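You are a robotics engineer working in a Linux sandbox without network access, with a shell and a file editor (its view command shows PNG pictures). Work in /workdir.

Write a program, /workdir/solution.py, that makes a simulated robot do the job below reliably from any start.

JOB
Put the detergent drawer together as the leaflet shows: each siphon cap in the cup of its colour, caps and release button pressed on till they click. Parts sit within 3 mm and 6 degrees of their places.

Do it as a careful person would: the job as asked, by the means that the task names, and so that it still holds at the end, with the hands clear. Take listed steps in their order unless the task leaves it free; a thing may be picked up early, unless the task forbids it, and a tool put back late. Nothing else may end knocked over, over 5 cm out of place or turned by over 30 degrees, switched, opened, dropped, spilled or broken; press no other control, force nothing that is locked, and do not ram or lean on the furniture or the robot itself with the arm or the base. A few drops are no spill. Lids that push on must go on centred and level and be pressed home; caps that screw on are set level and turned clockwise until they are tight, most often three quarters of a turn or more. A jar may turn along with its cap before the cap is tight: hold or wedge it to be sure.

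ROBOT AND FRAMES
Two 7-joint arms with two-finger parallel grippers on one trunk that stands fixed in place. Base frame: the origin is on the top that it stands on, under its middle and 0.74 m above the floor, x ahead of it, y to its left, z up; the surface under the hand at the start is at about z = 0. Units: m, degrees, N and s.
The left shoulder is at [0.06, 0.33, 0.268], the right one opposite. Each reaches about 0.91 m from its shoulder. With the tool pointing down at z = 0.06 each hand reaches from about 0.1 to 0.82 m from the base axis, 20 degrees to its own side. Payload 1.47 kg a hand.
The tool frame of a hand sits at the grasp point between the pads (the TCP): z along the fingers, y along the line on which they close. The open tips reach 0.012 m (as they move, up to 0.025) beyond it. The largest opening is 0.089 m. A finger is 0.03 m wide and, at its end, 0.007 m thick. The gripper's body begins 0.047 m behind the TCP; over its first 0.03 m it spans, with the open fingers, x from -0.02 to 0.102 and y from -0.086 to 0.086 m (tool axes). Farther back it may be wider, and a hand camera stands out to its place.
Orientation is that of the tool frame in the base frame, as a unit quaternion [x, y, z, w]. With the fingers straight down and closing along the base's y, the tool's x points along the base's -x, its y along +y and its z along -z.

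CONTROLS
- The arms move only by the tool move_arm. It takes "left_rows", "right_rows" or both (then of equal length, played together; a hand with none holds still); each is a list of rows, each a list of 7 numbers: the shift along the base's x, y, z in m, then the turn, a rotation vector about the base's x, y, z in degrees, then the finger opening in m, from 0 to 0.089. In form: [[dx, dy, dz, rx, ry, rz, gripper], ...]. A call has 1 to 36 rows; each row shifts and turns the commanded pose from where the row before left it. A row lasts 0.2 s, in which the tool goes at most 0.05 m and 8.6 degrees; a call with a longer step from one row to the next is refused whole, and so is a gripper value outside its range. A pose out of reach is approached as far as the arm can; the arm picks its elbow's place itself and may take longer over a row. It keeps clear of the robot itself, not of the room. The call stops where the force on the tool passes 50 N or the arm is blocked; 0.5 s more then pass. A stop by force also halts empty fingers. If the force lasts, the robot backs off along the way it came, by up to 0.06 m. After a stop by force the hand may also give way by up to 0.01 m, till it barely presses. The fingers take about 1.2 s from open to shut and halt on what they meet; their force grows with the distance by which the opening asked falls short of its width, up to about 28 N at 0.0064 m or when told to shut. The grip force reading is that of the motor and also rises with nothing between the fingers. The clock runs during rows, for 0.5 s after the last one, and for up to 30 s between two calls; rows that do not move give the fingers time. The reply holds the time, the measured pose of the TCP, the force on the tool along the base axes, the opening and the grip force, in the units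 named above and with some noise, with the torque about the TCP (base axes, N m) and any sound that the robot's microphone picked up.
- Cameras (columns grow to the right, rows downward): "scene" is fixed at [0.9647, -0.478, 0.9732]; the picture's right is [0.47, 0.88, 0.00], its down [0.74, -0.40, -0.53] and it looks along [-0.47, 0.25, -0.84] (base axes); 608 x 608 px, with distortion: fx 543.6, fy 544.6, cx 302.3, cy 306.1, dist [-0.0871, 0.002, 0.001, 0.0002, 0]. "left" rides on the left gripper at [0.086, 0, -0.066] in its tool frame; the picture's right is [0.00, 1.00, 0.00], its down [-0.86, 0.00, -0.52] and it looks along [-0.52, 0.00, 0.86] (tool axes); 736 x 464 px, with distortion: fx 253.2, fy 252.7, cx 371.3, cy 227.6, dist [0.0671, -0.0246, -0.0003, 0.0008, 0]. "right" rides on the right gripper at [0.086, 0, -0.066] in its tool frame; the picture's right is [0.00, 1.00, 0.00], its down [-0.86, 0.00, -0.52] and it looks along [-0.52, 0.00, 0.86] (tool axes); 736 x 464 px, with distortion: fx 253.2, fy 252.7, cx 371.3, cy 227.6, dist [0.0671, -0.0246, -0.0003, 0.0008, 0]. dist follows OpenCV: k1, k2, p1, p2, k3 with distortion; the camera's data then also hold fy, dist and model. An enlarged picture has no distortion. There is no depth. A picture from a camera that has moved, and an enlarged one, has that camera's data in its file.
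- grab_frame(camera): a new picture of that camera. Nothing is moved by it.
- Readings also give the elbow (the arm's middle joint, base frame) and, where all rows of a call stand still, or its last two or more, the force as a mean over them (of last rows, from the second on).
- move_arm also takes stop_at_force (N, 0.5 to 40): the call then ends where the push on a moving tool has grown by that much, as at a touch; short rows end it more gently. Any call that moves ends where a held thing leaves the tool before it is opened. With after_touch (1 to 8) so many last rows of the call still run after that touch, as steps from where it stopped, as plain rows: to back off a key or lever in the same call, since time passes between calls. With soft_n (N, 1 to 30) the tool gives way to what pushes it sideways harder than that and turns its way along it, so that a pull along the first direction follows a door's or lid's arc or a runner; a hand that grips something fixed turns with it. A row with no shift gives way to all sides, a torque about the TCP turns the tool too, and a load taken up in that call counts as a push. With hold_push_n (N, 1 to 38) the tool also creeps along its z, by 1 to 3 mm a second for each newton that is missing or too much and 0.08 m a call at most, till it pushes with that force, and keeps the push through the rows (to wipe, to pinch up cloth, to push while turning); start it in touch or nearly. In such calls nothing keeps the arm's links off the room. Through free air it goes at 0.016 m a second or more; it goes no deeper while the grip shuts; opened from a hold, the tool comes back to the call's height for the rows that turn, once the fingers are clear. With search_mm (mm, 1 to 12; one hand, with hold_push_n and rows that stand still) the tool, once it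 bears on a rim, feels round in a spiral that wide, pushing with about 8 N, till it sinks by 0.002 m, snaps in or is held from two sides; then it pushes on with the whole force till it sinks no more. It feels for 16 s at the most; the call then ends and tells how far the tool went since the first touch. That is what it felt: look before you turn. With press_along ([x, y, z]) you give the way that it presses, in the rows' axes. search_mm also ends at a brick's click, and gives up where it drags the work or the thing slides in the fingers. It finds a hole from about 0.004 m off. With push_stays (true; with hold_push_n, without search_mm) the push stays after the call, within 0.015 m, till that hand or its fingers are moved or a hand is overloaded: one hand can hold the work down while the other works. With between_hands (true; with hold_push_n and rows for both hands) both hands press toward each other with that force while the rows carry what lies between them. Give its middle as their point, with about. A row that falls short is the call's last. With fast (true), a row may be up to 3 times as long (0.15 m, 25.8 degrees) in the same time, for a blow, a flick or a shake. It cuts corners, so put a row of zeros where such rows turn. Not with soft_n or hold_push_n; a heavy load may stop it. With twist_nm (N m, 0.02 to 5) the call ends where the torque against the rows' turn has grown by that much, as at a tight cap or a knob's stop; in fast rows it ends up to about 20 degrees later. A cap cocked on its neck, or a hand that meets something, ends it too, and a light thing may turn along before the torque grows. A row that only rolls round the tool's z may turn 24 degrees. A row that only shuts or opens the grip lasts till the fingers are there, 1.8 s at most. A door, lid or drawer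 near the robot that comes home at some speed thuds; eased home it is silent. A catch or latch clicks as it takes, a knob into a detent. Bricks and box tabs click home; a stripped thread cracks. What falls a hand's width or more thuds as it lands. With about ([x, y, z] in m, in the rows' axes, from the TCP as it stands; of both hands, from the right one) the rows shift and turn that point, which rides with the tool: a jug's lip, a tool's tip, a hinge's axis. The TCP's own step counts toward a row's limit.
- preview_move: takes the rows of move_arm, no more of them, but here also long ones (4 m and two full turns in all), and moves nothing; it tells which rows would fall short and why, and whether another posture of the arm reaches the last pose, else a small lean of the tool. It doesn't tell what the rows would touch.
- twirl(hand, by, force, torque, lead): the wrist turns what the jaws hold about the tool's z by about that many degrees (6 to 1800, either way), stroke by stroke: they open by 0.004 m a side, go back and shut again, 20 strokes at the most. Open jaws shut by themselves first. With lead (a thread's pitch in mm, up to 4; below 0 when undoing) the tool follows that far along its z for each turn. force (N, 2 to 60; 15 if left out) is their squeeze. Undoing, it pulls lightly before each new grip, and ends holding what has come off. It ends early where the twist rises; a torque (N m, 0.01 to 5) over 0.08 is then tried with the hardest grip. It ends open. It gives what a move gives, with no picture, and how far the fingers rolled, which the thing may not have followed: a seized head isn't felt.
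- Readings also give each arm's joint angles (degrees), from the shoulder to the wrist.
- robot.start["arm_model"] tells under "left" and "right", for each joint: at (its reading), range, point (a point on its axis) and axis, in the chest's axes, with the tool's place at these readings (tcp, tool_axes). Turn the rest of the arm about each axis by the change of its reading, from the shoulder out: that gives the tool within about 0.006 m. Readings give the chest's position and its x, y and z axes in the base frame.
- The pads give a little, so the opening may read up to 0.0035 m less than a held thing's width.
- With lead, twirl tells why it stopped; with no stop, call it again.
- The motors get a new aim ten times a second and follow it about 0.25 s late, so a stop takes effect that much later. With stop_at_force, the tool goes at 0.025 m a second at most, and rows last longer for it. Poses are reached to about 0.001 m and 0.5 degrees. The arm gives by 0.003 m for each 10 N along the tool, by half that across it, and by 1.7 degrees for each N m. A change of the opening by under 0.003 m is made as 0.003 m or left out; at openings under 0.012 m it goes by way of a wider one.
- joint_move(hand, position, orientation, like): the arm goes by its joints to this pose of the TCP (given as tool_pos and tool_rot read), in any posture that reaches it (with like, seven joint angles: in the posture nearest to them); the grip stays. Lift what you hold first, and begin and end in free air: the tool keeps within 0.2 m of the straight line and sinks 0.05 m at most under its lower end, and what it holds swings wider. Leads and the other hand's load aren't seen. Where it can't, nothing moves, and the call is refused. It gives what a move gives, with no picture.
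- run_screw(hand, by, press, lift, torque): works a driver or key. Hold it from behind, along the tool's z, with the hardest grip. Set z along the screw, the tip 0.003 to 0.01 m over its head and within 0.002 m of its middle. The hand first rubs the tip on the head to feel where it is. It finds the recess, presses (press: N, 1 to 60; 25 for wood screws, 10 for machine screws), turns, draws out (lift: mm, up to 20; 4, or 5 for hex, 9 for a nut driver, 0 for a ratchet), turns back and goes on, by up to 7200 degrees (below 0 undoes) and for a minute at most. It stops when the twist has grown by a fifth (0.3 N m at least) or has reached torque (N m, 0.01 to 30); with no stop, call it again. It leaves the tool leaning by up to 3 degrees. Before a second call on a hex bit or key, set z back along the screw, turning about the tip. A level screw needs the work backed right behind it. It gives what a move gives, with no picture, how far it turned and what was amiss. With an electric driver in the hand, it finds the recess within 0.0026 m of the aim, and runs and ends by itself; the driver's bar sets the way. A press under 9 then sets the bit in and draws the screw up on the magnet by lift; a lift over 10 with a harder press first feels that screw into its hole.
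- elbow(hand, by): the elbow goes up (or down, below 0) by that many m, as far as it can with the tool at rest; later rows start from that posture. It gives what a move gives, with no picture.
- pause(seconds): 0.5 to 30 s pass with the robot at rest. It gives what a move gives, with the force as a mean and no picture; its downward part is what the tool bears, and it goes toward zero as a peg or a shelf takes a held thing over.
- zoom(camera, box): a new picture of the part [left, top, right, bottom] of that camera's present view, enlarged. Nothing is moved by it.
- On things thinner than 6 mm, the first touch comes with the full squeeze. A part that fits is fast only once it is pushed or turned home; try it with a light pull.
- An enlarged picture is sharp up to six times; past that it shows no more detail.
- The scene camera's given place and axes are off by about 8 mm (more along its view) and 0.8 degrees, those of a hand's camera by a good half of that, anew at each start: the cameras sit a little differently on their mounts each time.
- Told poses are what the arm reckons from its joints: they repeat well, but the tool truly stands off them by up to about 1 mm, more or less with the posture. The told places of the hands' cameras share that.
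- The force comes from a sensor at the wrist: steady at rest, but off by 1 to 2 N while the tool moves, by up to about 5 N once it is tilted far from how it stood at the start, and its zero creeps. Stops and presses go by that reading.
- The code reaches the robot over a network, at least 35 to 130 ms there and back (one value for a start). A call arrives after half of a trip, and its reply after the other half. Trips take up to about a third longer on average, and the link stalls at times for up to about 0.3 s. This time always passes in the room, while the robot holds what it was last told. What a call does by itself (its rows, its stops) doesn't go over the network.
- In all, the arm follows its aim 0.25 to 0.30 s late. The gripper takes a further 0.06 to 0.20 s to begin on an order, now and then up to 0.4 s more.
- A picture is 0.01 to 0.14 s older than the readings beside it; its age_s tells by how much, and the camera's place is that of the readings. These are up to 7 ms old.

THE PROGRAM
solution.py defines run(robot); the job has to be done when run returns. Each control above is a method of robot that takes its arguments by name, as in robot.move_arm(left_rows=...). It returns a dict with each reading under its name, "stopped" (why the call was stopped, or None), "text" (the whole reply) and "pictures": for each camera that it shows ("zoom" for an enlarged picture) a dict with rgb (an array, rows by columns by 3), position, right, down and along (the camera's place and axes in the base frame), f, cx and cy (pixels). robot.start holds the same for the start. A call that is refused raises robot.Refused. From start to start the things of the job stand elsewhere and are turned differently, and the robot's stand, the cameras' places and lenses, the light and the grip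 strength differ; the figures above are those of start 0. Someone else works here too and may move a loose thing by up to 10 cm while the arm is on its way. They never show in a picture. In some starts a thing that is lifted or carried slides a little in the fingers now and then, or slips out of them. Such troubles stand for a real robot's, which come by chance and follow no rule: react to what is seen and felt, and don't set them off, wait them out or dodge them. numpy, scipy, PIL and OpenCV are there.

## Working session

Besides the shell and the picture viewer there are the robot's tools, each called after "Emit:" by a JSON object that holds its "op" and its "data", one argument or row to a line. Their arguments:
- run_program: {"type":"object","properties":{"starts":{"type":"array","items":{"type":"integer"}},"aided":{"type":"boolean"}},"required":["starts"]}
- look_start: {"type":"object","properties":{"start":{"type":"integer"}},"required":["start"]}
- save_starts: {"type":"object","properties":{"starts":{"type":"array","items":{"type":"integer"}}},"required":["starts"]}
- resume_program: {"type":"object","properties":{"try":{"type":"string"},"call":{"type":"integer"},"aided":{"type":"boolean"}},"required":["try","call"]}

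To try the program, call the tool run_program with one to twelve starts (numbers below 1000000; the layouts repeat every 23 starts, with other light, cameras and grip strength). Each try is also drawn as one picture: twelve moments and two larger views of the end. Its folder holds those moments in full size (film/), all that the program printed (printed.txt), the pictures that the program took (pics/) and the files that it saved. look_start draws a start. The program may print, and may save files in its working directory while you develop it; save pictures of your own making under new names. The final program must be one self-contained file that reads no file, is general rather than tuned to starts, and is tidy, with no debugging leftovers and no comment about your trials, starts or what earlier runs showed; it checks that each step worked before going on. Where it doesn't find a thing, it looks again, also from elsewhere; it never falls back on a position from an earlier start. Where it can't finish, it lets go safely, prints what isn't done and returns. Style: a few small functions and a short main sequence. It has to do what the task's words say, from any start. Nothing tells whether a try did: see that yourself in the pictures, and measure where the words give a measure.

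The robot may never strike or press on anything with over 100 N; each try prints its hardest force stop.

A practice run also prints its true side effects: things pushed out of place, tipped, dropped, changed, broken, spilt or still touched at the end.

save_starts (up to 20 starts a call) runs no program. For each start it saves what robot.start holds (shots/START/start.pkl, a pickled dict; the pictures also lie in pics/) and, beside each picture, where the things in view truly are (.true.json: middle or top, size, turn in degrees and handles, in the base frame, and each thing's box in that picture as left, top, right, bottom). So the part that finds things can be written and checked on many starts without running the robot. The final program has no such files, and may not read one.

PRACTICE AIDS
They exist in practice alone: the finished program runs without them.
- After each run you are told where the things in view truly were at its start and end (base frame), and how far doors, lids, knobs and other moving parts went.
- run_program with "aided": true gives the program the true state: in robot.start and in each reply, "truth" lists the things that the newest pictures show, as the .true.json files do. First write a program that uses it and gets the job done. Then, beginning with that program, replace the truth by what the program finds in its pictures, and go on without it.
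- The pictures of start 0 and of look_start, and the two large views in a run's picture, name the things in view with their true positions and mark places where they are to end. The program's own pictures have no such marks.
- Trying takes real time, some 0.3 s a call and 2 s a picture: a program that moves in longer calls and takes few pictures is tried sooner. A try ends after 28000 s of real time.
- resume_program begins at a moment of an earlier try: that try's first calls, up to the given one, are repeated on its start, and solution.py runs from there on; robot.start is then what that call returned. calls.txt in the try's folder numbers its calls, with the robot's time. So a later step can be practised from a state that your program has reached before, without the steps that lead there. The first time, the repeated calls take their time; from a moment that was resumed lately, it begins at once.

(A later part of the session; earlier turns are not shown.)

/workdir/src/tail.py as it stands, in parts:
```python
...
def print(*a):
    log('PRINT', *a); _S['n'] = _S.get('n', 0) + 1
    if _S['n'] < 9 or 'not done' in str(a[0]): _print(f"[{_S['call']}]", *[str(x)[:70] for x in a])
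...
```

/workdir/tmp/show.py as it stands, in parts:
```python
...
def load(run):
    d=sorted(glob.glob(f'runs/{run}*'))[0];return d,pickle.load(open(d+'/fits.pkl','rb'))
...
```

```bash
cd /workdir; cat src/c_vision.py
```

```text
# ---------------------------------------------------------------- seeing

# Colours are the logarithms of red and blue over green. HUES gives each strong colour's hue and least saturation.
TABLE_TINT, BROWN, ASIDE = np.array([[.19, -.22], [2.25, -2.6], [.76, .65]])
HUES = {'blue': (137, .3), 'green': (-142, .35), 'red': (-2, .6), 'orange': (-63, .75)}
# How far a pose may be off, in shift and turn.
UNMOVED, ON_TABLE = np.array([[.8, .8, .4, .2, .2, .5], [5, 5, .5, .3, .3, 6]])
SNUG, LOOSE, ASKEW = np.array([[.7, .7, .3, .4, .4, .7], [2, 2, 5, 4, 4, 3], [5, 5, 8, 12, 12, 8]])
GRIPPED, SLID, SHIFTED, SWUNG = np.array([[1, .7, .4, 1, 2, 1], [1, .7, 3, 1, 2, 1], [5, 1.5, 6, 3, 10, 3], [10, 2, 10, 4, 25, 4]])
SEEN, EVIDENT = .62, 90
LEAFLET_LEAN = pose(turn=-30 * X)
LEAFLET = as_boxes([(-210, 210, 0, 150, 0, 305)])
Fit = namedtuple('Fit', 'T quality evidence')


class View:
    """An undistorted picture with its camera's pose. Its colours are taken relative to the table's."""

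    def __init__(self, picture, mount, cast):
        self.told = pose(1000 * np.asarray(picture['position']))
        self.told[:3, :3] = np.transpose([picture['right'], picture['down'], picture['along']])
        self.T = self.told @ mount
        self.focal, self.middle = picture['f'], np.array([picture['cx'], picture['cy']])
        self.rgb = cv2.GaussianBlur(picture['rgb'].astype('f4'), (0, 0), .8)
        self.size = np.array(self.rgb.shape[1::-1])
        self.chroma = np.log((self.rgb[..., ::2] + 4) / (self.rgb[..., 1:2] + 4))
        self.cast, self.colours = cast, {}
        self.clear = np.ones(self.size[::-1], bool)

    def leave_out(self, solids, within=np.inf):
        self.clear &= ~self.outline(solids, within)

    def project(self, points):
        local = carry(inv(self.T), points)
        return self.focal * local[..., :2] / np.maximum(local[..., 2:], 5) + self.middle

    def on_level(self, pixel, height):
        """Where the pixel's ray comes down to that height."""
        ray = self.T[:3, :3] @ [*(pixel - self.middle) / self.focal, 1]
        return self.T[:3, 3] + ray * (height - self.T[2, 3]) / min(ray[2], -1e-3)

    def scale(self, point):
        return self.focal / max(5, carry(inv(self.T), point)[0, 2])

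    def sample(self, image, pixels):
        """The image's values at the pixels; 0 beyond its border."""
        x, y = np.moveaxis(np.clip(np.rint(pixels), 0, self.size - 1).astype(int), -1, 0)
        return image[y, x] * (abs(pixels - self.size / 2) < self.size / 2 - 2).all(-1)

    def outline(self, solids, within=np.inf):
        """The pixels that are covered by those convex solids that begin within a distance."""
        mask = np.zeros(self.size[::-1], 'u1')
        for points in solids:
            depths = carry(inv(self.T), points)[:, 2:] - 15
            ahead = depths[:, 0] > 0
            if ahead.any() and depths.min() < within - 15:
                shares = (depths[ahead] / (depths[ahead] - depths[~ahead].T))[..., None]
                cuts = points[ahead, None] * (1 - shares) + points[~ahead] * shares
                cv2.fillConvexPoly(mask, cv2.convexHull(self.project(np.vstack([points[ahead], *cuts])).astype('i4')), 1)
        return mask > 0

    def shows(self, colour):
        """How far each pixel has a colour, from 0 to 1."""
        if colour not in self.colours:
            chroma, lit = np.float32(self.chroma - self.cast), self.rgb.max(2)
            if colour == 'table':
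                share = (lit > 30) & (abs(chroma @ BROWN - 1.2) < .55) & (abs(chroma @ ASIDE) < .065)
            elif colour == 'white':
                share = np.clip(1.25 - chroma @ BROWN / .7, 0, 1) * ((lit > 50) & (chroma @ BROWN > -.9) & (abs(chroma @ ASIDE) < .12))
            else:
                hue, least = HUES[colour]
                along = chroma @ pose(turn=hue * Z)[:2, 0]
                share = (lit > 25) & (along > least) & (along > .88 * norm(chroma))
            self.colours[colour] = np.float32(share)
        return self.colours[colour]

    def spots(self, colour):
        """The places of the patches of a colour, each with a vote that grows with the bare table round it."""
        _, labels, stats, middles = cv2.connectedComponentsWithStats(np.uint8((self.shows(colour) > .5) & self.clear))
        for label in np.flatnonzero(stats[1:, 4] > 12) + 1:
            place = self.on_level(middles[label], 18)
            if (700 if colour == 'white' else 80) < stats[label, 4] / self.scale(place) ** 2 < 40000 and norm(place[:2]) < 1150:
                near, far = (cv2.dilate(np.uint8(labels == label), np.ones((k, k))) for k in (7, 13))
                border = (far > near) & self.clear
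                yield [*place, .1 + self.shows('table')[border].sum() / (border.sum() + 20)]


def colour_cast(views):
    """A camera's colour cast, from the table's brown in its views."""
    chroma = np.vstack([view.chroma[view.clear & (view.rgb[..., 1] > 40)][::11] for view in views])
    chroma = chroma[(abs(chroma @ ASIDE) < .12) & (abs(chroma @ BROWN - 1.2) < 1)]
    brown = chroma[np.argsort(chroma @ BROWN)][int(.7 * len(chroma)):int(.95 * len(chroma))].mean(0)
    for _ in range(3):
        brown = np.average(chroma, 0, np.exp(-(norm(chroma - brown) / .05) ** 2) + 1e-12)
    return brown - TABLE_TINT


def likely_spots(views, colour):
    """The places where the views show patches of a colour, with their votes, the likeliest first."""
    spots = np.array([spot for view in views for spot in view.spots(colour)]).reshape(-1, 4)
    while len(spots):
        near = norm(spots[:, None, :2] - spots[:, :2]) < 40
        group = near[(near @ spots[:, 3]).argmax()]
        yield np.average(spots[group, :3], 0, spots[group, 3]), spots[group, 3].sum()
        spots = spots[~group]


def anneal(score, first, scatters, count=500):
    """Looks for the best-scoring row: keeps the best few and scatters new ones round them, ever more narrowly."""
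    rows = first
    for stage, scatter in enumerate(scatters):
        best = rows[np.argsort(-score(rows, stage))[:25]]
        rows = np.vstack([best, best[chance.integers(len(best), size=count)] + chance.normal(size=(count, len(scatter))) @ scatter])
    return rows[score(rows, len(scatters)).argmax()]


def find_leaflet(views):
    """The pose of the leaflet's foot: where a leaning white board with bare table round it fits all views."""
    along, up = np.linspace(-190, 190, 7), np.array([20, 70, 130])
    face = [(x, 0, z) for x in along for z in (6, 18, 110, 200, 280)] + [(s * x, 0, z) for s in (-1, 1) for x in (206, 196) for z in up]
    beside = [(s * x, 0, z) for s in (-1, 1) for x in (215, 228) for z in up]
    before = [(x, y, 0) for x in along for y in (-5, -16)]
    points = np.vstack([carry(LEAFLET_LEAN, np.array(face + beside)), before])
    weights = np.r_[np.ones(len(face)), np.full(len(beside), -2), np.full(len(before), -1.5)]
    signs = [(view.shows('white') - view.shows('table')) * view.clear for view in views]

    def score(rows, stage):
        placed = carry(pose(rows * [1, 1, 0], rows * Z), points)
        return sum(view.sample(sign, view.project(placed)) for view, sign in zip(views, signs)) @ weights

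    first = chance.uniform([0, -900, 0], [1000, 900, 360], (20000, 3))
    best = anneal(score, first, [np.diag([k, k, k / 3]) for k in (30, 20, 12, 8, 4, 2)], 1200)
    return pose(best * [1, 1, 0], best * Z)


def find_table(views, leaflet):
    """The table's frame, turned about as the leaflet is, and the box of its top in that frame."""
    signs = [(2 * view.shows('table') - 1) * view.clear for view in views]
    along, beside = np.linspace(-1, 1, 31)[:, None, None] * X, np.array([-45, -25, -10, 10, 25, 45])

    def border(frame, side, span, nearest):
        """How clearly the table ends on one side, and how far off."""
        distances = nearest + np.arange(0, 640, 8)
        points = carry(frame @ pose(turn=side * Z), span * along + (distances[:, None, None] + beside)[..., None] * Y)
        seen = sum(view.sample(sign, view.project(points)) for view, sign in zip(views, signs))
        scores = np.clip(seen, -2, 2).sum(1) @ -np.sign(beside)
        return scores.max(), distances[scores.argmax()]

    frames = leaflet @ pose(turn=np.arange(-30, 31, 1.5)[:, None] * Z)
    frame = max(frames, key=lambda T: border(T, 0, 650, 150)[0] + border(T, 180, 650, 250)[0])
    left, right, front, back = (border(frame, *side)[1] for side in ((90, 250, 400), (-90, 250, 400), (180, 650, 250), (0, 650, 150)))
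    return frame, as_boxes([(-left, right, -front, back, 0, 0)])


def guesses(view, thing, spot, others):
    """The resting poses near a spot whose silhouettes best match the patch of the thing's colour."""
    shrink = min(1, np.clip(thing.radius, 20, 45) / thing.radius / view.scale(spot))
    known = view.outline([carry(other.T, solid) for other in others for solid in other.solids
                          if other.colour == thing.colour and other not in thing.riders])
    share = view.shows(thing.colour)
    contrast = np.tanh(8 * (share - cv2.blur(share, (int(5 / shrink) * 2 + 1,) * 2)))
    signs = (share - .5 + contrast / 2) * (view.clear & ~known)
    half = int(1.5 * thing.radius * view.scale(spot) * shrink) + 6
    span = half + int((thing.radius / 2 + 45) * view.scale(spot) * shrink)
    pixel = view.project(spot)[0]
    signs = cv2.resize(signs, None, fx=shrink, fy=shrink, interpolation=cv2.INTER_AREA)
    signs = cv2.warpAffine(signs, np.c_[np.eye(2), span - ((pixel + .5) * shrink - .5)], (2 * span + 1,) * 2)
    found = []
    for rest, spin in itertools.product(thing.rests, spins(6 if thing.radius > 60 else 12)):
        centre = thing.centre(spin @ rest)
        T = pose(view.on_level(pixel, centre[2]) - centre) @ spin @ rest
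        shape = np.zeros((2 * half + 1,) * 2, 'u1')
        for solid in thing.solids:
            hull = cv2.convexHull(np.int32(((view.project(carry(T, solid)) - pixel) * shrink + half) * 8))
            cv2.fillConvexPoly(shape, hull, 1, shift=3)
        outer, inner = cv2.dilate(shape, np.ones((7, 7))) - shape, shape - cv2.erode(shape, np.ones((7, 7)))
        match = cv2.matchTemplate(signs, np.float32(shape / shape.sum() + inner / inner.sum() - 2 * outer / outer.sum()) / 4, cv2.TM_CCORR)
        _, score, _, at = cv2.minMaxLoc(match)
        found.append((score, pose(view.on_level(pixel + (np.array(at) + half - span) / shrink, centre[2]) - centre) @ spin @ rest))
    found.sort(key=lambda entry: -entry[0])
    chosen = []
    for score, T in found:
        if score > max(.2, found[0][0] - .15) and len(chosen) < 12 and all(thing.apart(T, old) > .45 * thing.radius for old in chosen):
            chosen.append(T)
    return chosen


class Edges:
    """The edges of a thing and its riders as they should show in a view, and the picture's own edges across them."""

    def __init__(self, view, thing, T, others):
        self.view, members, eye = view, [thing, *thing.riders], view.T[:3, 3]
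        self.colour = np.max([view.shows(colour) for colour in {member.colour for member in members}], 0)
        poses = {other: other.T for other in others} | {rider: T @ inv(thing.T) @ rider.T for rider in thing.riders} | {thing: T}
        seen = [member.edges_seen(poses[member], eye) for member in members]
        owners = np.repeat(members, [len(points) for points, *_ in seen])
        points, tangents, normals, outline = map(np.concatenate, zip(*seen))
        shown = view.sample(view.clear, view.project(points))
        for other, there in poses.items():
            shown &= (owners == other) | ~hidden(carry(inv(there), points), carry(inv(there), eye)[0], other.cores).any(1)
        self.share = shown.mean()
        self.points = points[shown]
        self.pixels = view.project(self.points)
        self.stretch = view.project(self.points + tangents[shown]) - self.pixels
        self.along, self.weights = unit(self.stretch), norm(self.stretch) * np.where(outline[shown], 1, .5)
        self.across = self.along[:, ::-1] * [1, -1]
        outward = view.project(self.points + normals[shown]) - self.pixels
        self.across *= np.where((outward * self.across).sum(1) < 0, -1, 1)[:, None]

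    def slopes(self, about):
        """How far each point moves across its edge, in pixels, for a shift and a turn of the thing."""
        view = self.view
        depth = carry(inv(view.T), self.points)[:, 2:]
        slope = np.c_[view.focal * self.across, -((self.pixels - view.middle) * self.across).sum(1)] / depth @ view.T[:3, :3].T
        return np.c_[slope, np.radians(np.cross(self.points - about, slope))]

    def peaks(self, reach):
        """The strength and the exact offset of the picture's edges within reach pixels of each point."""
        offsets = np.arange(-reach - 4, reach + 5)
        line = self.pixels[:, None] + self.across[:, None] * offsets[:, None]

        def read(image, aside):
            return cv2.remap(image, np.float32(line + aside * self.along[:, None]), None, cv2.INTER_LINEAR, borderMode=cv2.BORDER_REPLICATE)

        colour = sum(read(self.view.rgb, aside) for aside in (-2, 0, 2)) / 3
        rise = norm(colour[:, 4:-2] - colour[:, 2:-4]) * 90 / (colour[:, 3:-3].max(2) + 40)
        before, here, after = rise[:, :-2], rise[:, 1:-1], rise[:, 2:]
        strength = np.clip((here - 1.5) / (here + 2), 0, 1) * (here >= before) * (here > after)
        exact = offsets[4:-4] + np.clip((before - after) / np.minimum(2 * (before + after - 2 * here), -1e-6), -.5, .5)
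        coloured = np.minimum(1, 2 * read(self.colour, 0))
        return strength * (.4 + .6 * np.maximum(coloured[:, 1:-7], coloured[:, 3:-5])), exact


def fit(views, thing, T, spread, others=(), axes=np.eye(3)):
    """Moves the thing's model from pose T onto the edges in the views.

    spread tells how far T may be off in shift and turn along the axes. The answer holds the pose, the share of the
    model's edges that was found, and the evidence: the length found, less the length missed.
    """
    start, about, state = T, thing.centre(T), np.zeros(6)
    basis = np.kron(np.eye(2), axes) * spread
    scale = np.mean([view.scale(about) for view in views])
    close = max(1.2, .3 * scale)
    for search in (1, .3, 0, 0, 0):
        sides = [edges for view in views if len((edges := Edges(view, thing, T, others)).points) > 14]
        if not sides:
            return Fit(start, 0, -1000)
        J = np.vstack([edges.slopes(thing.centre(T)) for edges in sides]) @ basis
        lengths = np.concatenate([edges.weights for edges in sides])
        reach = int(np.clip(2.5 * search * norm(J).max(), 3 * close, 110))
        strength, offsets = map(np.vstack, zip(*[edges.peaks(reach) for edges in sides]))
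        rows, weights = np.arange(len(J)), lengths / lengths.sum()
        if search:
            widths = np.geomspace(max(close, reach / 9), close, 5)
            blurred = [np.minimum(1, 2.5 * w * cv2.GaussianBlur(np.float32(strength), (6 * int(w) + 3, 1), w)) for w in widths]
            scatters = [np.linalg.cholesky(inv(np.eye(6) * 4 + J.T * weights @ J / w ** 2)).T for w in widths[:-1]]

            def score(steps, stage):
                found = blurred[stage][rows, np.clip(np.rint(steps @ J.T) + reach, 0, 2 * reach).astype(int)]
                return found @ weights - .004 * ((state + steps) ** 2).sum(1)

            step = anneal(score, search * chance.normal(size=(1200, 6)) * chance.random((1200, 1)) ** .3, scatters, 300)
        else:
            nearest = (strength * np.exp(-(offsets / (2 * close)) ** 2)).argmax(1)
            strength, offsets, step = strength[rows, nearest], offsets[rows, nearest], np.zeros(6)
            for _ in range(4):
                trust = 200 / close ** 2 * weights * strength / (1 + (1.5 * (offsets - J @ step) / close) ** 2)
                step = np.linalg.solve(J.T * trust @ J + np.eye(6), J.T * trust @ offsets - state)
            quality = weights @ (np.minimum(1, 2 * strength) * (abs(offsets - J @ step) < close))
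        state += step
        T = moved(start, *(basis @ state).reshape(2, 3), about)
    return Fit(T, quality * min(1, max(edges.share for edges in sides) / .2), (2 * quality - 1) * lengths.sum() / scale)


def convincing(found):
    """Whether a fit shows the thing; where much of it is in view, a smaller share of its edges will do."""
    return found.quality > SEEN or found.quality > SEEN - .08 and found.evidence > 2 * EVIDENT


def best_fit(view, thing, tries, others, axes=np.eye(3)):
    """Fits from each try in turn: a pose, its spread, and by how many tenths the fit has to beat the earlier ones."""
    best = None
    for T, spread, margin in tries:
        found = fit([view], thing, T, spread, others, axes)
        if best is None or found.evidence > best.evidence + margin * (abs(best.evidence) / 10 + 6):
            best = found
        if best.quality > .93:
            break
    return best


def recognise(views, thing, spot, spread, others):
    """The fitted poses of the thing near a spot with their qualities, best first."""
    fits = [fit(views, thing, T, spread, others) for T in guesses(views[-1], thing, spot, others)]
    return sorted(fits, key=lambda found: -found.evidence)


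class Search:
    """Looks for a part that may lie in any way on or in the known things, by the edges which those leave unexplained."""

    def __init__(self, views, part, spot, others):
        self.views, self.part, self.spot, self.others = views, part, spot, others
        self.origin = spot[:2] - 250
        self.ground = np.zeros((500, 500), 'f4')
        for solid in sorted((carry(other.T, solid) for other in others for solid in other.solids), key=lambda solid: solid[:, 2].max()):
            cv2.fillConvexPoly(self.ground, cv2.convexHull(np.int32((solid[:, :2] - self.origin) * 8)), solid[:, 2].max(), shift=3)
        self.shades = [self.shade(view.T[:3, 3]) for view in views]
        self.distances = [self.edge_distances(view) for view in views]
        self.skin = part.edges[:, :3] + part.edges[:, 12:13] * unit(part.edges[:, 6:9] + part.edges[:, 9:12])

    def at(self, chart, points):
        x, y = np.moveaxis(np.clip(points[..., :2] - self.origin + .5, 0, 499).astype(int), -1, 0)
        return chart[y, x]

    def shade(self, eye):
        """Up to what height each place is hidden from the eye."""
        ground = cv2.erode(self.ground, np.ones((2, 2)))
        nearer = ((t, cv2.warpAffine(ground, np.c_[(1 - t) * np.eye(2), t * (eye[:2] - self.origin)], ground.shape, flags=cv2.WARP_INVERSE_MAP))
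                  for t in np.arange(.01, 64 / eye[2], .005))
        return np.max([(heights - t * eye[2]) / (1 - t) for t, heights in nearer], 0)

    def edge_distances(self, view):
        """For eight directions: how far each pixel is from an unexplained edge that runs that way beside the part's colour."""
        rgb, scale = cv2.GaussianBlur(view.rgb, (0, 0), .8), view.scale(self.spot)
        slopes = np.array([cv2.Sobel(rgb, -1, k, 1 - k) for k in (1, 0)]) * 500 / (rgb.max(2, keepdims=True) + 40)
        dx, dy = np.take_along_axis(slopes, (slopes ** 2).sum(0).argmax(2)[None, ..., None], 3)[..., 0]
        found = (cv2.Canny(np.int16(dx), np.int16(dy), 30, 55, L2gradient=True) > 0) & view.clear
        found &= cv2.dilate(view.shows(self.part.colour), np.ones((7, 7))) > .3
        known = [Edges(view, other, other.T, self.others) for other in self.others if norm(other.centre() - self.spot) < 300]
        distances = []
        for x, y in spins(22.5)[:8, :2, 0]:
            explained = np.zeros(found.shape, 'u1')
            for edges in known:
                ends = edges.pixels[:, None] + edges.stretch[:, None] * [[-.6], [.6]]
                cv2.polylines(explained, list(np.int32(ends[abs(edges.along @ [x, y]) > .9] + .5)), False, 1, int(scale) + 2)
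            wanted = found & (abs(dx * x + dy * y) < .3 * np.hypot(dx, dy)) & (explained == 0)
            distances.append(cv2.distanceTransform(np.uint8(~wanted), cv2.DIST_L2, 3) / scale)
        return np.minimum(distances, 100)

    def landed(self, T):
        """The poses moved up or down till the part just touches what lies under it."""
        points = carry(T, self.skin)
        return raised(T, (self.at(self.ground, points) - points[..., 2]).max(-1))

    def nudged(self, T, shift, turn):
        """The poses changed at random by about a shift sideways, and a turn that moves the part's ends by about as much."""
        half = self.part.outer[0, 1]
        turns = chance.normal(size=T.shape[:-2] + (3,)) * np.degrees(turn / np.sqrt(half @ half - half ** 2))
        return self.landed(pose(chance.normal(size=turns.shape) * shift) @ T @ pose(self.part.middle, turns) @ pose(-self.part.middle))

    def score(self, T, blur, rows):
        """For each pose: the length of the part's edges that the views show, less some for those that they miss."""
        total = -.5 * self.part.centre(T)[:, 2]
        for view, shade, distances in zip(self.views, self.shades, self.distances):
            points, _, outline, shown = self.part.edges_facing(carry(inv(T), view.T[:3, 3]), rows)
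            points = carry(T, points)
            pixels = view.project(points)
            stretch = view.project(points + self.part.edges[rows, 3:6] @ T[:, :3, :3].swapaxes(1, 2)) - pixels
            shown &= view.sample(view.clear, pixels) & (points[..., 2] > self.at(shade, points))
            x, y = np.moveaxis(np.clip(pixels + .5, 0, view.size - 1).astype(int), -1, 0)
            way = np.rint(np.arctan2(stretch[..., 1], stretch[..., 0]) * 8 / np.pi).astype(int) % 8
            match = np.exp(-(distances[way, y, x] / blur) ** 2) - .3
            total += (shown * (1 + outline) * norm(stretch) * match).sum(1) / view.scale(self.spot)
        return total

    def candidates(self, count=16000):
        """A few likely poses: many are strewn about and let settle, then the better ones climb toward the edges."""
        part = self.part
        T = pose(turn=chance.uniform(0, 360, (count, 1)) * Z) @ np.array([pose(), *part.rests])[chance.integers(len(part.rests) + 1, size=count)]
        T = self.nudged(pose(self.spot + chance.normal(size=(count, 3)) * 40 - part.centre(T)) @ T, 0, 10)
        for turn in (12, 8, 6, 4):
            lower = self.nudged(T, 0, turn)
            T = np.where((part.centre(lower)[:, 2] < part.centre(T)[:, 2])[:, None, None], lower, T)
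        broods = T[:, None]
        for blur, keep in zip(np.geomspace(9, 1.3, 12), np.geomspace(500, 30, 12).astype(int)):
            rows = chance.permutation(len(part.edges))[:130]
            T = broods.reshape(-1, 4, 4)
            scores = np.concatenate([self.score(T[k:k + 500], blur, rows) for k in range(0, len(T), 500)]).reshape(len(broods), -1)
            best = broods[np.arange(len(broods)), scores.argmax(1)][np.argsort(-scores.max(1))[:keep], None]
            broods = np.concatenate([best, self.nudged(np.repeat(best, 3000 // keep, 1), blur / 2.5, blur / 2.5)], 1)
        chosen = []
        for T in best[:, 0]:
            if len(chosen) < 5 and all(norm(carry(T - old, part.outer[0, 0] + [0 * Z, 9 * Z])).max() > 4 for old in chosen):
                chosen.append(T)
        return chosen


def unearth(views, part, spot, others):
    """The best fit near a spot of a part that is astray; it may also have fallen into its seat."""
    tries = [(T, LOOSE) for T in Search(views, part, spot, others).candidates()]
    tries += [(T, ON_TABLE) for T in guesses(views[-1], part, spot, others)[:6]]
    if norm(part.centre(part.home()) - spot) < 150:
        tries += [(part.home(), SNUG), (raised(part.home(), 6), LOOSE), (raised(part.home(), part.entry / 2), LOOSE)]
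    best = max((fit(views, part, T, spread, others) for T, spread in tries), key=lambda found: found.evidence)
    return max(best, *[fit(views, part, T, LOOSE, others) for T in part.flips(best.T)], key=lambda found: found.evidence)
```

```bash
cd /workdir; ls runs/031_start220/pics | head -40 | tr '\n' ' '; cat tmp/show.py
```

```text
000_left.json 000_left.png 000_right.json 000_right.png 000_scene.json 000_scene.png 002_zoom.json 002_zoom.png 003_zoom.json 003_zoom.png 005_zoom.json 005_zoom.png 006_zoom.json 006_zoom.png 009_zoom.json 009_zoom.png 010_zoom.json 010_zoom.png 011_zoom.json 011_zoom.png 017_zoom.json 017_zoom.png 019_zoom.json 019_zoom.png 022_zoom.json 022_zoom.png 024_zoom.json 024_zoom.png 027_zoom.json 027_zoom.png 029_zoom.json 029_zoom.png 032_zoom.json 032_zoom.png 033_zoom.json 033_zoom.png 036_zoom.json 036_zoom.png 037_zoom.json 037_zoom.png # show.py RUN pic[,pic...] : fits of these pictures, drawn over them
from common import *
def load(run):
    d=sorted(glob.glob(f'runs/{run}*'))[0];return d,pickle.load(open(d+'/fits.pkl','rb'))
def get_view(d,F,n):
    v=F['views'][n];files=sorted(glob.glob(d+'/pics/*_zoom.png'),key=lambda f:int(f.split('/')[-1].split('_')[0]));rgb=cv2.imread(files[n-1])[...,::-1]
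    T=v['told'];view=View(dict(position=T[:3,3]/1000,right=T[:3,0],down=T[:3,1],along=T[:3,2],f=v['f'],cx=v['mid'][0],cy=v['mid'][1],rgb=rgb),inv(T)@v['T'],v['cast'])
    view.clear=np.unpackbits(v['clear'])[:rgb.shape[0]*rgb.shape[1]].reshape(rgb.shape[:2])>0;view.raw=rgb;view.truth=v['truth'];return view
def context(f,P):
    for n,T in f['others'].items(): P[n].T=T
    t=P[f['name']];t.T=f['own'];t.riders=[P[r] for r in f['riders']];return t,[P[n] for n in f['others']]
if __name__=='__main__':
    d,F=load(sys.argv[1]);P=allparts();ims=[]
    for n in map(int,sys.argv[2].split(',')):
        if n not in F['views']: ims.append(cv2.imread(sorted(glob.glob(d+'/pics/*_zoom.png'),key=lambda f:int(f.split('/')[-1].split('_')[0]))[n-1])[...,::-1]);continue
        v=get_view(d,F,n);im=np.ascontiguousarray(v.raw.copy());best={}
        if len(sys.argv)>3: im[~v.clear]=im[~v.clear]//2+np.array([40,0,40],'u1')
        for f in F['fits']:
            if f['pic']==n and f['name'] in P and (f['name'] not in best or f['out'][2]>best[f['name']]['out'][2]): best[f['name']]=f
        for k,(name,f) in enumerate(best.items()):
            t,o=context(f,P);overlay(v,t,f['out'][0],im,[(255,0,255),(255,255,0),(0,255,255)][k%3],o);cv2.putText(im,f"{n} {name} {f['out'][1]:.2f}",(5,20+20*k),0,.6,(255,255,0),2)
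        ims.append(im)
    ims=[cv2.resize(np.ascontiguousarray(i),(736,464)) for i in ims]+[np.zeros((464,736,3),'u1')]*(len(ims)%2 if len(ims)>1 else 0)
    cv2.imwrite('tmp/v.png',(np.vstack([np.hstack(ims[k:k+2]) for k in range(0,len(ims),2)]))[...,::-1])
```

```bash
cd /workdir; cat src/tail.py | head -150 | cut -c1-220; python3 - <<'E'
import pickle
F=pickle.load(open('runs/031_start220/fits.pkl','rb'))
print(sorted({(f['pic'],round(float(f['out'][1]),2)) for f in F['fits'] if f['name']=='flap' and f['out'][1]>.55})[:20])
E
```

```text
# ================================================================ DEV
import pickle, sys, os, traceback, re
np.set_printoptions(precision=1, suppress=True, linewidth=220)
_LOG = open('log.txt', 'w'); _S = dict(call=0, clock=0, pic=0, truth={}, views={}, fits=[], bench=None)
_T0 = time.time()
def log(*a): _print(f"[{_S['call']:4d} {_S['clock']:5.0f} {time.time() - _T0:4.0f}]", *a, file=_LOG, flush=True)
_print = print
def print(*a):
    log('PRINT', *a); _S['n'] = _S.get('n', 0) + 1
    if _S['n'] < 9 or 'not done' in str(a[0]): _print(f"[{_S['call']}]", *[str(x)[:70] for x in a])
_NAMES = {'detergent drawer':'drawer','drawer divider':'divider','liquid flap':'flap','softener cup':'blue cup','bleach cup':'green cup','cup cover':'cover','drawer front':'front','blue siphon cap':'blue cap','green siph
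class _Proxy:
    def __init__(s, r): s.r, s.start, s.Refused = r, r.start, r.Refused
    def __getattr__(s, name):
        def call(**k):
            _S['call'] += 1
            try: out = getattr(s.r, name)(**k)
            except s.Refused as e:
                log(name, 'REFUSED', e, np.round(k.get('like', 0))); raise
            _S['clock'] = out.get('clock', _S['clock'])
            if name in ('zoom', 'grab_frame'):
                _S['pic'] += 1
                _S['truth'] = {}
                tr = out.get('truth') or []
                for t in (tr.get('things', []) if isinstance(tr, dict) else tr): _S['truth'][_NAMES.get(t['name'], t['name'])] = t
                log(' zoom', k['camera'], 'pic', _S['pic'], np.round(k['box']).astype(int))
            elif name == 'preview_move':
                if 'every row' not in out['text']: log(' preview', out['text'][-170:])
            else:
                h = k.get('hand') or ('left' if 'left_rows' in k else 'right')
                what = ''
                if name == 'move_arm':
                    rows = np.array(k[h + '_rows']); what = f"n{len(rows)} d{rows[:, :3].sum(0) * 1000} r{rows[:, 3:6].sum(0)} o{rows[-1, 6] * 1000:.1f} " + ' '.join(f'{a}={b}' for a, b in k.items() if 'rows' not in a)
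                else: what = f"dq{abs(np.array(out[h + '_joint angles']) - k['like']).max():.1f} q{np.round(out[h + '_joint angles']).astype(int)}" + (f" LIKE{np.round(k['like'])}" if abs(np.array(out[h + '_joint angles'
                extra = [l for l in out['text'].split('\n') if l.strip() and 'joints allow' not in l and not re.match(r'\s*(clock|left_|right_|chest)', l)]
                log(' ' + name, h[0], what, '-> p', np.array(out[h + '_tool_pos']) * 1000, 'F', np.array(out[h + '_wrist_force']), f"w{out[h + '_gripper_width'] * 1000:.1f} g{out[h + '_grip_force']}", ' / '.join(extra)[:
            return out
        return call
_vinit = View.__init__
def _v(s, picture, *a):
    _vinit(s, picture, *a); s.n = _S['pic']; s.call = _S['call']; s.truth = _S['truth']
View.__init__ = _v
_fit = fit
def _keep(view):
    if view.n not in _S['views']: _S['views'][view.n] = dict(T=view.T, told=view.told, f=view.focal, mid=view.middle, cast=view.cast, clear=np.packbits(view.clear), size=view.size, call=view.call, truth=view.truth)
def fit(views, thing, T, spread, others=(), axes=np.eye(3)):
    out = _fit(views, thing, T, spread, others, axes)
    for view in views:
        _keep(view)
        _S['fits'].append(dict(pic=view.n, name=thing.name, T0=T, spread=spread, axes=axes, others={o.name: o.T for o in others}, own=thing.T, riders=[r.name for r in thing.riders], out=tuple(out), rec=_S.get('rec')))
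    if not _S.get('rec'): _say('fit', view, thing, out, T)
    return out
_une = unearth
def unearth(views, part, spot, others):
    _S['rec'] = True; t0 = time.process_time(); [_keep(v) for v in views]
    dig = dict(pics=[v.n for v in views], name=part.name, spot=spot, others={o.name: o.T for o in others}, riders=[r.name for r in _S['drawer'].riders]); _S.setdefault('digs', []).append(dig)
    try: out = _une(views, part, spot, others)
    finally: _S['rec'] = False
    dig['out'] = tuple(out)
    _say(f'UNEARTH {[v.n for v in views]} cpu{time.process_time() - t0:.0f}', next((v for v in views if part.name in v.truth), views[0]), part, out)
    return out
_DROPS = eval(open('/workdir/tmp/drops.txt').read()) if os.path.exists('/workdir/tmp/drops.txt') else None
def _maybe_drop(arm, phase):
    if not _DROPS or not arm.load: return
    if 'plan' not in _S:
        rng = _S['rng'] = np.random.default_rng(int(os.getcwd().split('start')[-1]) + _DROPS['seed'])
        _S['plan'] = {n: rng.choice(_DROPS['phases']) for n in _DROPS['parts'] if rng.random() < _DROPS['p']}; log('PLAN', _S['plan'])
    if _S['plan'].get(arm.load.name) not in phase: return
    what = _S['plan'].pop(arm.load.name); log('DROP', arm.load.name, what)
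    if what in ('aside', 'way'): arm.move(pose(_S['rng'].normal(size=3) * [20, 20, 0] + 10 * Z) @ arm.T)
    load, arm.load = arm.load, None; keep = arm.opening; arm.open_to(arm.width + 8); arm.load = load; arm.open_to(keep)
    log('DROP did not fall')
def _mess(bench, part, up):
    pl = Planner(bench, part); pl.dare(); log('MESS', part.name, up)
    wanted = [k for k, s in enumerate(pl.stands) if (s.last @ part.twins)[:, 2, :3].dot(up).max() > .97]
    goal = np.array([pl.stands[k].down_cost for k in wanted]); pl.seating_cost = lambda: goal.min(0)
    for _ in range(5):
        try:
            if not (part.known or bench.arm.load): bench.find_stray(part) if part.astray else bench.find([part])
            if not bench.arm.load: pick_up(bench, pl)
            n = pl.held(); final = pl.direct[n] < pl.onward[n] + .5
            if final: pl.next_stand[n] = wanted[goal[:, n].argmin()]
            set_down(bench, pl)
            if final: break
        except Setback as e: log('mess setback', e); recover(bench.arm)
    part.known, part.astray = False, True; log('MESSED')
_fp = fit_part
def fit_part(bench, part):
    if _DROPS and part.name in _DROPS.get('mess', {}):
        ups = _DROPS['mess'][part.name]; _mess(bench, part, np.array(ups[int(os.getcwd().split('start')[-1]) % len(ups)]))
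    try: _fp(bench, part)
    except Setback as e:
        if not _DROPS: raise
        print('not done:', e); put_away(bench.arm)
_lu = line_up
def line_up(bench, part, height):
    _maybe_drop(bench.arm, ('over', 'aside')); out = _lu(bench, part, height); _maybe_drop(bench.arm, ('mouth',)); return out
_pu = pick_up
def pick_up(bench, planner):
    _pu(bench, planner); out = planner.held(); g = planner.grasps; log('  grasp w', g.width[out], 'cost', g.cost[out].round(1), 'onward', planner.onward[out].round(1), 'lean', np.degrees(np.arccos(min(1, -bench.arm.T[2, 
def _say(tag, view, thing, out, T=None):
    t = view.truth.get(thing.name); s = ''
    if T is not None: d = difference(T, out.T); s += f' d{thing.centre(out.T) - thing.centre(T)} r{d[1]}'
    if t: s += f" ERR{thing.centre(out.T) - 1000 * np.array(t['centre'])} yaw{t['yaw']} tilt{t['tilt']}"
    log(f'   {tag} {thing.name} q{out.quality:.2f} e{out.evidence:.0f} c{thing.centre(out.T)} yaw{np.degrees(np.arctan2(out.T[1, 0], out.T[0, 0])):.1f} z{np.round(out.T[:3, 2], 2).tolist()}' + s)
_rec = recognise
def recognise(views, thing, *a):
    _S['rec'] = True; view = views[-1]
    try: out = _rec(views, thing, *a)
    finally: _S['rec'] = False
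    if out: _say('rec', view, thing, out[0]); log('      rivals', [(round(float(f.evidence)), round(float(thing.apart(f.T, out[0].T)))) for f in out[1:6] if np.isfinite(f.evidence)])
    else: log('   rec', thing.name, 'nothing')
    return out
def _wrap(owner, name):
    f = owner[name] if isinstance(owner, dict) else getattr(owner, name)
    def g(*a, **k):
        log(name.upper(), *[x.name if isinstance(x, Thing) else [t.name for t in x] if isinstance(x, list) and x and isinstance(x[0], Thing) else np.round(x, 1) for x in a if isinstance(x, (Thing, int, float)) or isinsta
        if name == 'fit_part':
            b = a[0]; _S['drawer'] = b.drawer; r = b.robot; ov = b.overview; b.robot = b.arm.robot = b.idle.robot = None; b.overview = []
            pickle.dump(dict(bench=_state(b), part=a[1].name), open(f"state_{_S['call']}.pkl", 'wb')); b.robot = b.arm.robot = b.idle.robot = r; b.overview = ov
        out = f(*a, **k)
        if name == 'calibrate': log('  mount', *[np.round(v, 2).tolist() for v in difference(np.eye(4), a[0].arm.mount)], a[0].drawer.T[:3, 3])
        if name in ('look_at_seat', 'press', 'insert'): log('  ->', out, *([round(a[1].apart(a[1].T, a[1].home()), 1), carry(inv(a[1].home()), a[1].centre())[0] - a[1].middle] if name != 'press' else []))
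        if name == 'fence': log('  ->', a[0].leaflet[:3, 3], np.degrees(np.arctan2(a[0].leaflet[1, 0], a[0].leaflet[0, 0])))
        return out
    owner.__setitem__(name, g) if isinstance(owner, dict) else setattr(owner, name, g)
def _state(b):
    simple = lambda o: {k: v for k, v in vars(o).items() if k in ('T', 'known', 'astray', 'bias', 'mount', 'cast', 'opening', 'room', 'lens', 'leaflet', 'table', 'spread', 'scene_box')}
    return dict(side=b.arm.side, bench=simple(b), arm=simple(b.arm), idle=simple(b.idle), things={t.name: (simple(t), [r.name for r in t.riders]) for t in b.things})
for _n in ('survey', 'park', 'calibrate', 'identify', 'look_round', 'look', 'face', 'fence', 'measure_leaflet', 'rummage'):
    if hasattr(Bench, _n): _wrap(Bench, _n)
for _n in ('approach', 'pick_up', 'set_down', 'line_up', 'insert', 'lower', 'press', 'look_at_seat', 'fit_part', 'recover', 'fetch'):
    if _n in globals(): _wrap(globals(), _n)
_run = run
def run(robot):
    try:
        if os.path.exists('/workdir/tmp/resume.py'): exec(open('/workdir/tmp/resume.py').read(), globals()); _resume(_Proxy(robot))
        else: _run(_Proxy(robot))
    except Exception: log(traceback.format_exc()); _print(traceback.format_exc()[-600:])
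    finally: pickle.dump(dict(views=_S['views'], fits=_S['fits'], digs=_S.get('digs', [])), open('fits.pkl', 'wb')); _print('clock', _S['clock'], 'calls', _S['call'], 'pics', _S['pic'], 'cpu', round(time.process_time()),
[(17, 0.6), (26, 0.6), (30, 0.57), (34, 0.6), (38, 0.8), (49, 0.98), (50, 0.94), (51, 0.98), (53, 0.95), (55, 0.93), (56, 0.79), (56, 0.82), (58, 0.91), (58, 0.94)]
```

```bash
cd /workdir; python3 tmp/show.py 031_start220 17,26,30,38 m
```

```text
(no output)
```

View /workdir/tmp/v.png

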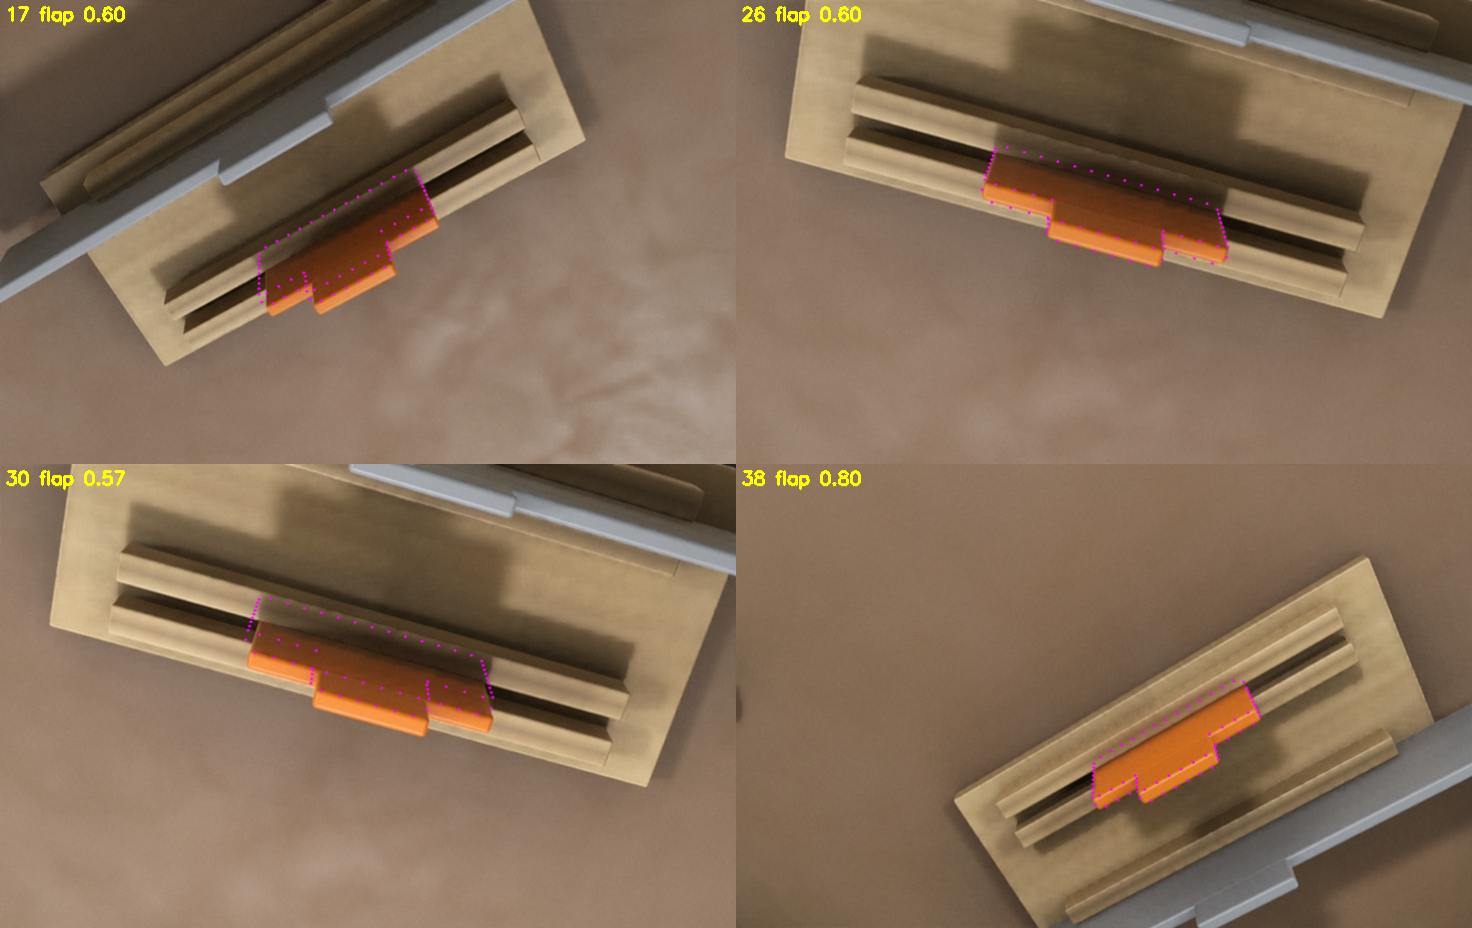

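```bash
cd /workdir; W=150 tmp/lg 031_start218 330 345; echo ------; W=150 tmp/lg 031_start217 403 420; grep -h "PRINT" runs/03[01]*/log.txt | sed 's/^\[[^]]*\] //' | sort | uniq -c | sort -rn
```

```text
[330 525 2193] joint_move r dq1.4 q[-42 -52 62 162 17 90 130] -> p [174.6 -343. 135.4] F [0.8 -0.4 0.] w88.7 g0.1 
[331 525 2194] joint_move REFUSED it found no way there; nothing moved [-46. -54. 66. 161. 18. 91. 130.]
[332 525 2194] joint_move REFUSED it found no way there; nothing moved [-44. -53. 64. 161. 18. 90. 130.]
[333 525 2194] joint_move REFUSED it found no way there; nothing moved [-43. -53. 63. 161. 18. 90. 130.]
[334 525 2195] joint_move REFUSED it found no way there; nothing moved [-42. -53. 62. 162. 17. 90. 130.]
[335 527 2196] mv r n1 d[-2.9 1.1 -0.2] r[-0.2 0.1 -0.6] o89.0 -> p [173.6 -342.8 135.4] F [0.8 -0.6 0.1] w88.7 g0.0 
[336 527 2197] joint_move REFUSED it found no way there; nothing moved [-46. -54. 66. 161. 18. 91. 130.]
[337 527 2197] joint_move REFUSED it found no way there; nothing moved [-44. -53. 64. 161. 18. 90. 130.]
[338 527 2197] joint_move REFUSED it found no way there; nothing moved [-43. -53. 63. 161. 18. 90. 130.]
[339 527 2198] joint_move REFUSED it found no way there; nothing moved [-42. -53. 62. 162. 18. 90. 130.]
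[340 528 2199] mv r n1 d[-2.4 1.1 -0.] r[-0.2 0. -0.3] o89.0 -> p [173.6 -342.8 135.4] F [0.7 -0.7 0.2] w88.7 g0.1 
[340 528 2199] PRINT button: no way there
[340 528 2199] RECOVER
[340 528 2199] PICK_UP
[340 528 2199] APPROACH
[341 533 2213] mv r n1 d[0. 0. 0.] o34.0 -> p [173.6 -342.3 135.3] F [0.9 -0.7 0.] w33.5 g0.0 
[342 535 2217] joint_move r dq1.0 q[-33 -40 23 162 13 88 74] -> p [183.5 -336.2 147.7] F [1. -0.4 0.3] w33.5 g0.0 
[343 537 2221] joint_move r dq0.5 q[-27 -28 -13 163 9 87 18] -> p [169.2 -349.8 135.4] F [0.8 -0.4 0.6] w33.5 g0.0 
[343 537 2221] LOOK button
[343 537 2221] IDENTIFY ['button'] [169.1 -347.9 9.5]
[344 537 2223] rec button q0.96 e71 c[169.3 -348.4 9.5] yaw29.4 z[-0.85, -0.53, 0.0] ERR[1.3 -2.4 0.5] yaw32.0 tilt90
[344 537 2223] fit button q0.96 e71 c[169.3 -348.5 9.7] yaw33.0 z[-0.85, -0.53, 0.0] d[0.2 -0.6 0.2] r[-0.1 0.2 0.] ERR[1.3 -2.5 0.7] yaw32.0 tilt90
[344 537 2223] fit button q0.96 e71 c[169.3 -348.5 9.7] yaw34.3 z[-0.85, -0.53, 0.0] d[0.2 -0.5 0.2] r[-0.1 0.1 -0.] ERR[1.3 -2.5 0.7] yaw32.0 tilt90
[345 537 2224] preview would fall short: row 4, 5, 6, 7, 8, 9, 10 (row 4: the arm would meet the robot's body; short by 0.01 m and 0.0 degrees; anothe
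------
[403 660 2535] mv r n7 d[0.5 -0.3 -52.2] r[0.1 0. -0.2] o0.0 -> p [281.8 -330.3 82.8] F [-0.6 0. 0.] w0.0 g21.2 
[404 663 2544] mv r n17 d[0. 0. -26.2] o0.0 saf=25 -> p [282.4 -329.3 76.2] F [-1.2 0.2 1.6] w0.0 g21.9 heard: snap / stopped in row 11 (right hand): 
[405 664 2548] mv r n3 d[0. 0. 39.] o0.0 -> p [282. -330.1 114.5] F [-0.9 -0.3 -0.2] w0.0 g21.2 
[406 667 2551] mv r n1 d[0. 0. 0.] o89.0 -> p [282.1 -330. 114.3] F [-0.9 -0.2 -0.1] w89.0 g0.0 
[406 667 2551] -> True
[406 667 2551] FIT_PART front
[406 667 2552] PICK_UP
[406 667 2552] APPROACH
[407 669 2557] mv r n1 d[0. 0. 0.] o20.0 -> p [282.1 -330. 114.2] F [-0.7 -0.4 0.] w19.8 g0.1 
[408 674 2570] joint_move r dq1.9 q[66 -38 -27 160 107 -4 66] -> p [388.8 -122.7 222.] F [-1.2 -0.3 -0.5] w19.8 g0.0 
[409 676 2574] joint_move r dq1.5 q[56 -54 7 172 65 36 49] -> p [164.9 -5.6 236.2] F [-0.7 -0.3 -0.1] w19.8 g0.0 
[410 678 2577] joint_move r dq0.6 q[69 -54 36 168 31 64 30] -> p [15.3 -108.8 134.5] F [-0.7 -0.4 0.1] w19.8 g0.1 
[410 678 2577] LOOK front
[410 678 2577] IDENTIFY ['front'] [51.7 -73.4 28.3]
[411 678 2580] rec front q0.81 e330 c[51.9 -72.3 28.2] yaw-44.3 z[0.0, -0.0, 1.0] ERR[-0.1 -2.3 -0.8] yaw-44.0 tilt0
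[411 678 2580] fit front q0.86 e378 c[52. -72.5 27.7] yaw-44.3 z[0.0, 0.01, 1.0] d[0.2 0.9 -0.6] r[0.2 0.6 -0.3] ERR[-0. -2.5 -1.3] yaw-44.0 tilt0
[411 678 2580] fit front q0.73 e238 c[52.7 -73. 28.2] yaw-44.3 z[-0.02, 0.02, 1.0] d[0.9 0.4 -0.1] r[-0.6 -0.7 -0.3] ERR[0.7 -3. -0.8] yaw-44.0 tilt0
[413 681 2585] mv r n5 d[0.4 1.5 -44.4] r[0.2 0.5 -0.3] o20.0 -> p [16.5 -106.8 90.6] F [-0.7 -0.1 -0.1] w19.8 g0.1 
[414 681 2587] fit front q0.82 e331 c[52.2 -71.8 27.1] yaw-44.2 z[0.01, 0.01, 1.0] d[0.2 0.7 -0.6] r[-0. 0.4 0.1] ERR[0.2 -1.8 -1.9] yaw-44.0 tilt0
[414 681 2587] fit front q0.79 e297 c[52.3 -71.7 27.4] yaw-44.2 z[0.0, 0.0, 1.0] d[0.3 0.8 -0.3] r[0. 0.1 0.1] ERR[0.3 -1.7 -1.6] yaw-44.0 tilt0
[415 683 2591] mv r n4 d[0.3 0. -15.4] r[-0.1 0.6 0.3] o20.0 saf=5 -> p [16.6 -105.7 77.] F [-1.1 -0.3 1.] w19.8 g0.1 stopped in row 4 (right hand): f
[415 683 2591] PRINT front: the hand met something on its way down
[415 683 2591] RECOVER
[416 684 2594] mv r n1 d[0. 0. 0.] o27.8 -> p [16.6 -105.8 76.9] F [-0.7 -0.3 -0.4] w28.2 g0.1 
[417 686 2596] mv r n3 d[0. 0. 38.7] o27.8 -> p [16.8 -106.5 115.5] F [-0.9 -0.1 0.] w28.2 g0.0 
[417 686 2596] RUMMAGE front [52.2 -71.8 18.]
[417 686 2596] FACE [52.2 -71.8 18.] 155.9 46.0
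[418 690 2606] joint_move r dq0.5 q[65 -48 30 165 24 62 30] -> p [40.9 -89. 149.1] F [-1. -0.1 -0.5] w28.2 g0.0 
[419 690 2608] joint_move r dq1.5 q[62 -45 28 160 22 64 28] -> p [52.8 -69.7 173.7] F [-0.4 -0.1 0.1] w28.2 g0.1 
[420 690 2610] FACE [52.2 -71.8 18.] 155.9 166.0
      8 PRINT front: it has slipped out of the fingers
      4 PRINT green cap: it has slipped out of the fingers
      3 PRINT cover: it has slipped out of the fingers
      3 PRINT button: it has slipped out of the fingers
      3 PRINT blue cap: it has slipped out of the fingers
      2 PRINT green cup: it has slipped out of the fingers
      2 PRINT green cap: it is not where it was
      2 PRINT blue cap: it is not where it was
      1 PRINT the views of the drawer disagree
      1 PRINT not found: flap
      1 PRINT green cup: it is not where it was
      1 PRINT front: the hand met something on its way down
      1 PRINT front: it is not where it was
      1 PRINT flap: no place to put it down
      1 PRINT button: no way there
      1 PRINT button: it is not where it was
      1 PRINT blue cup: it is not where it was
      1 PRINT blue cup: it has slipped out of the fingers
```

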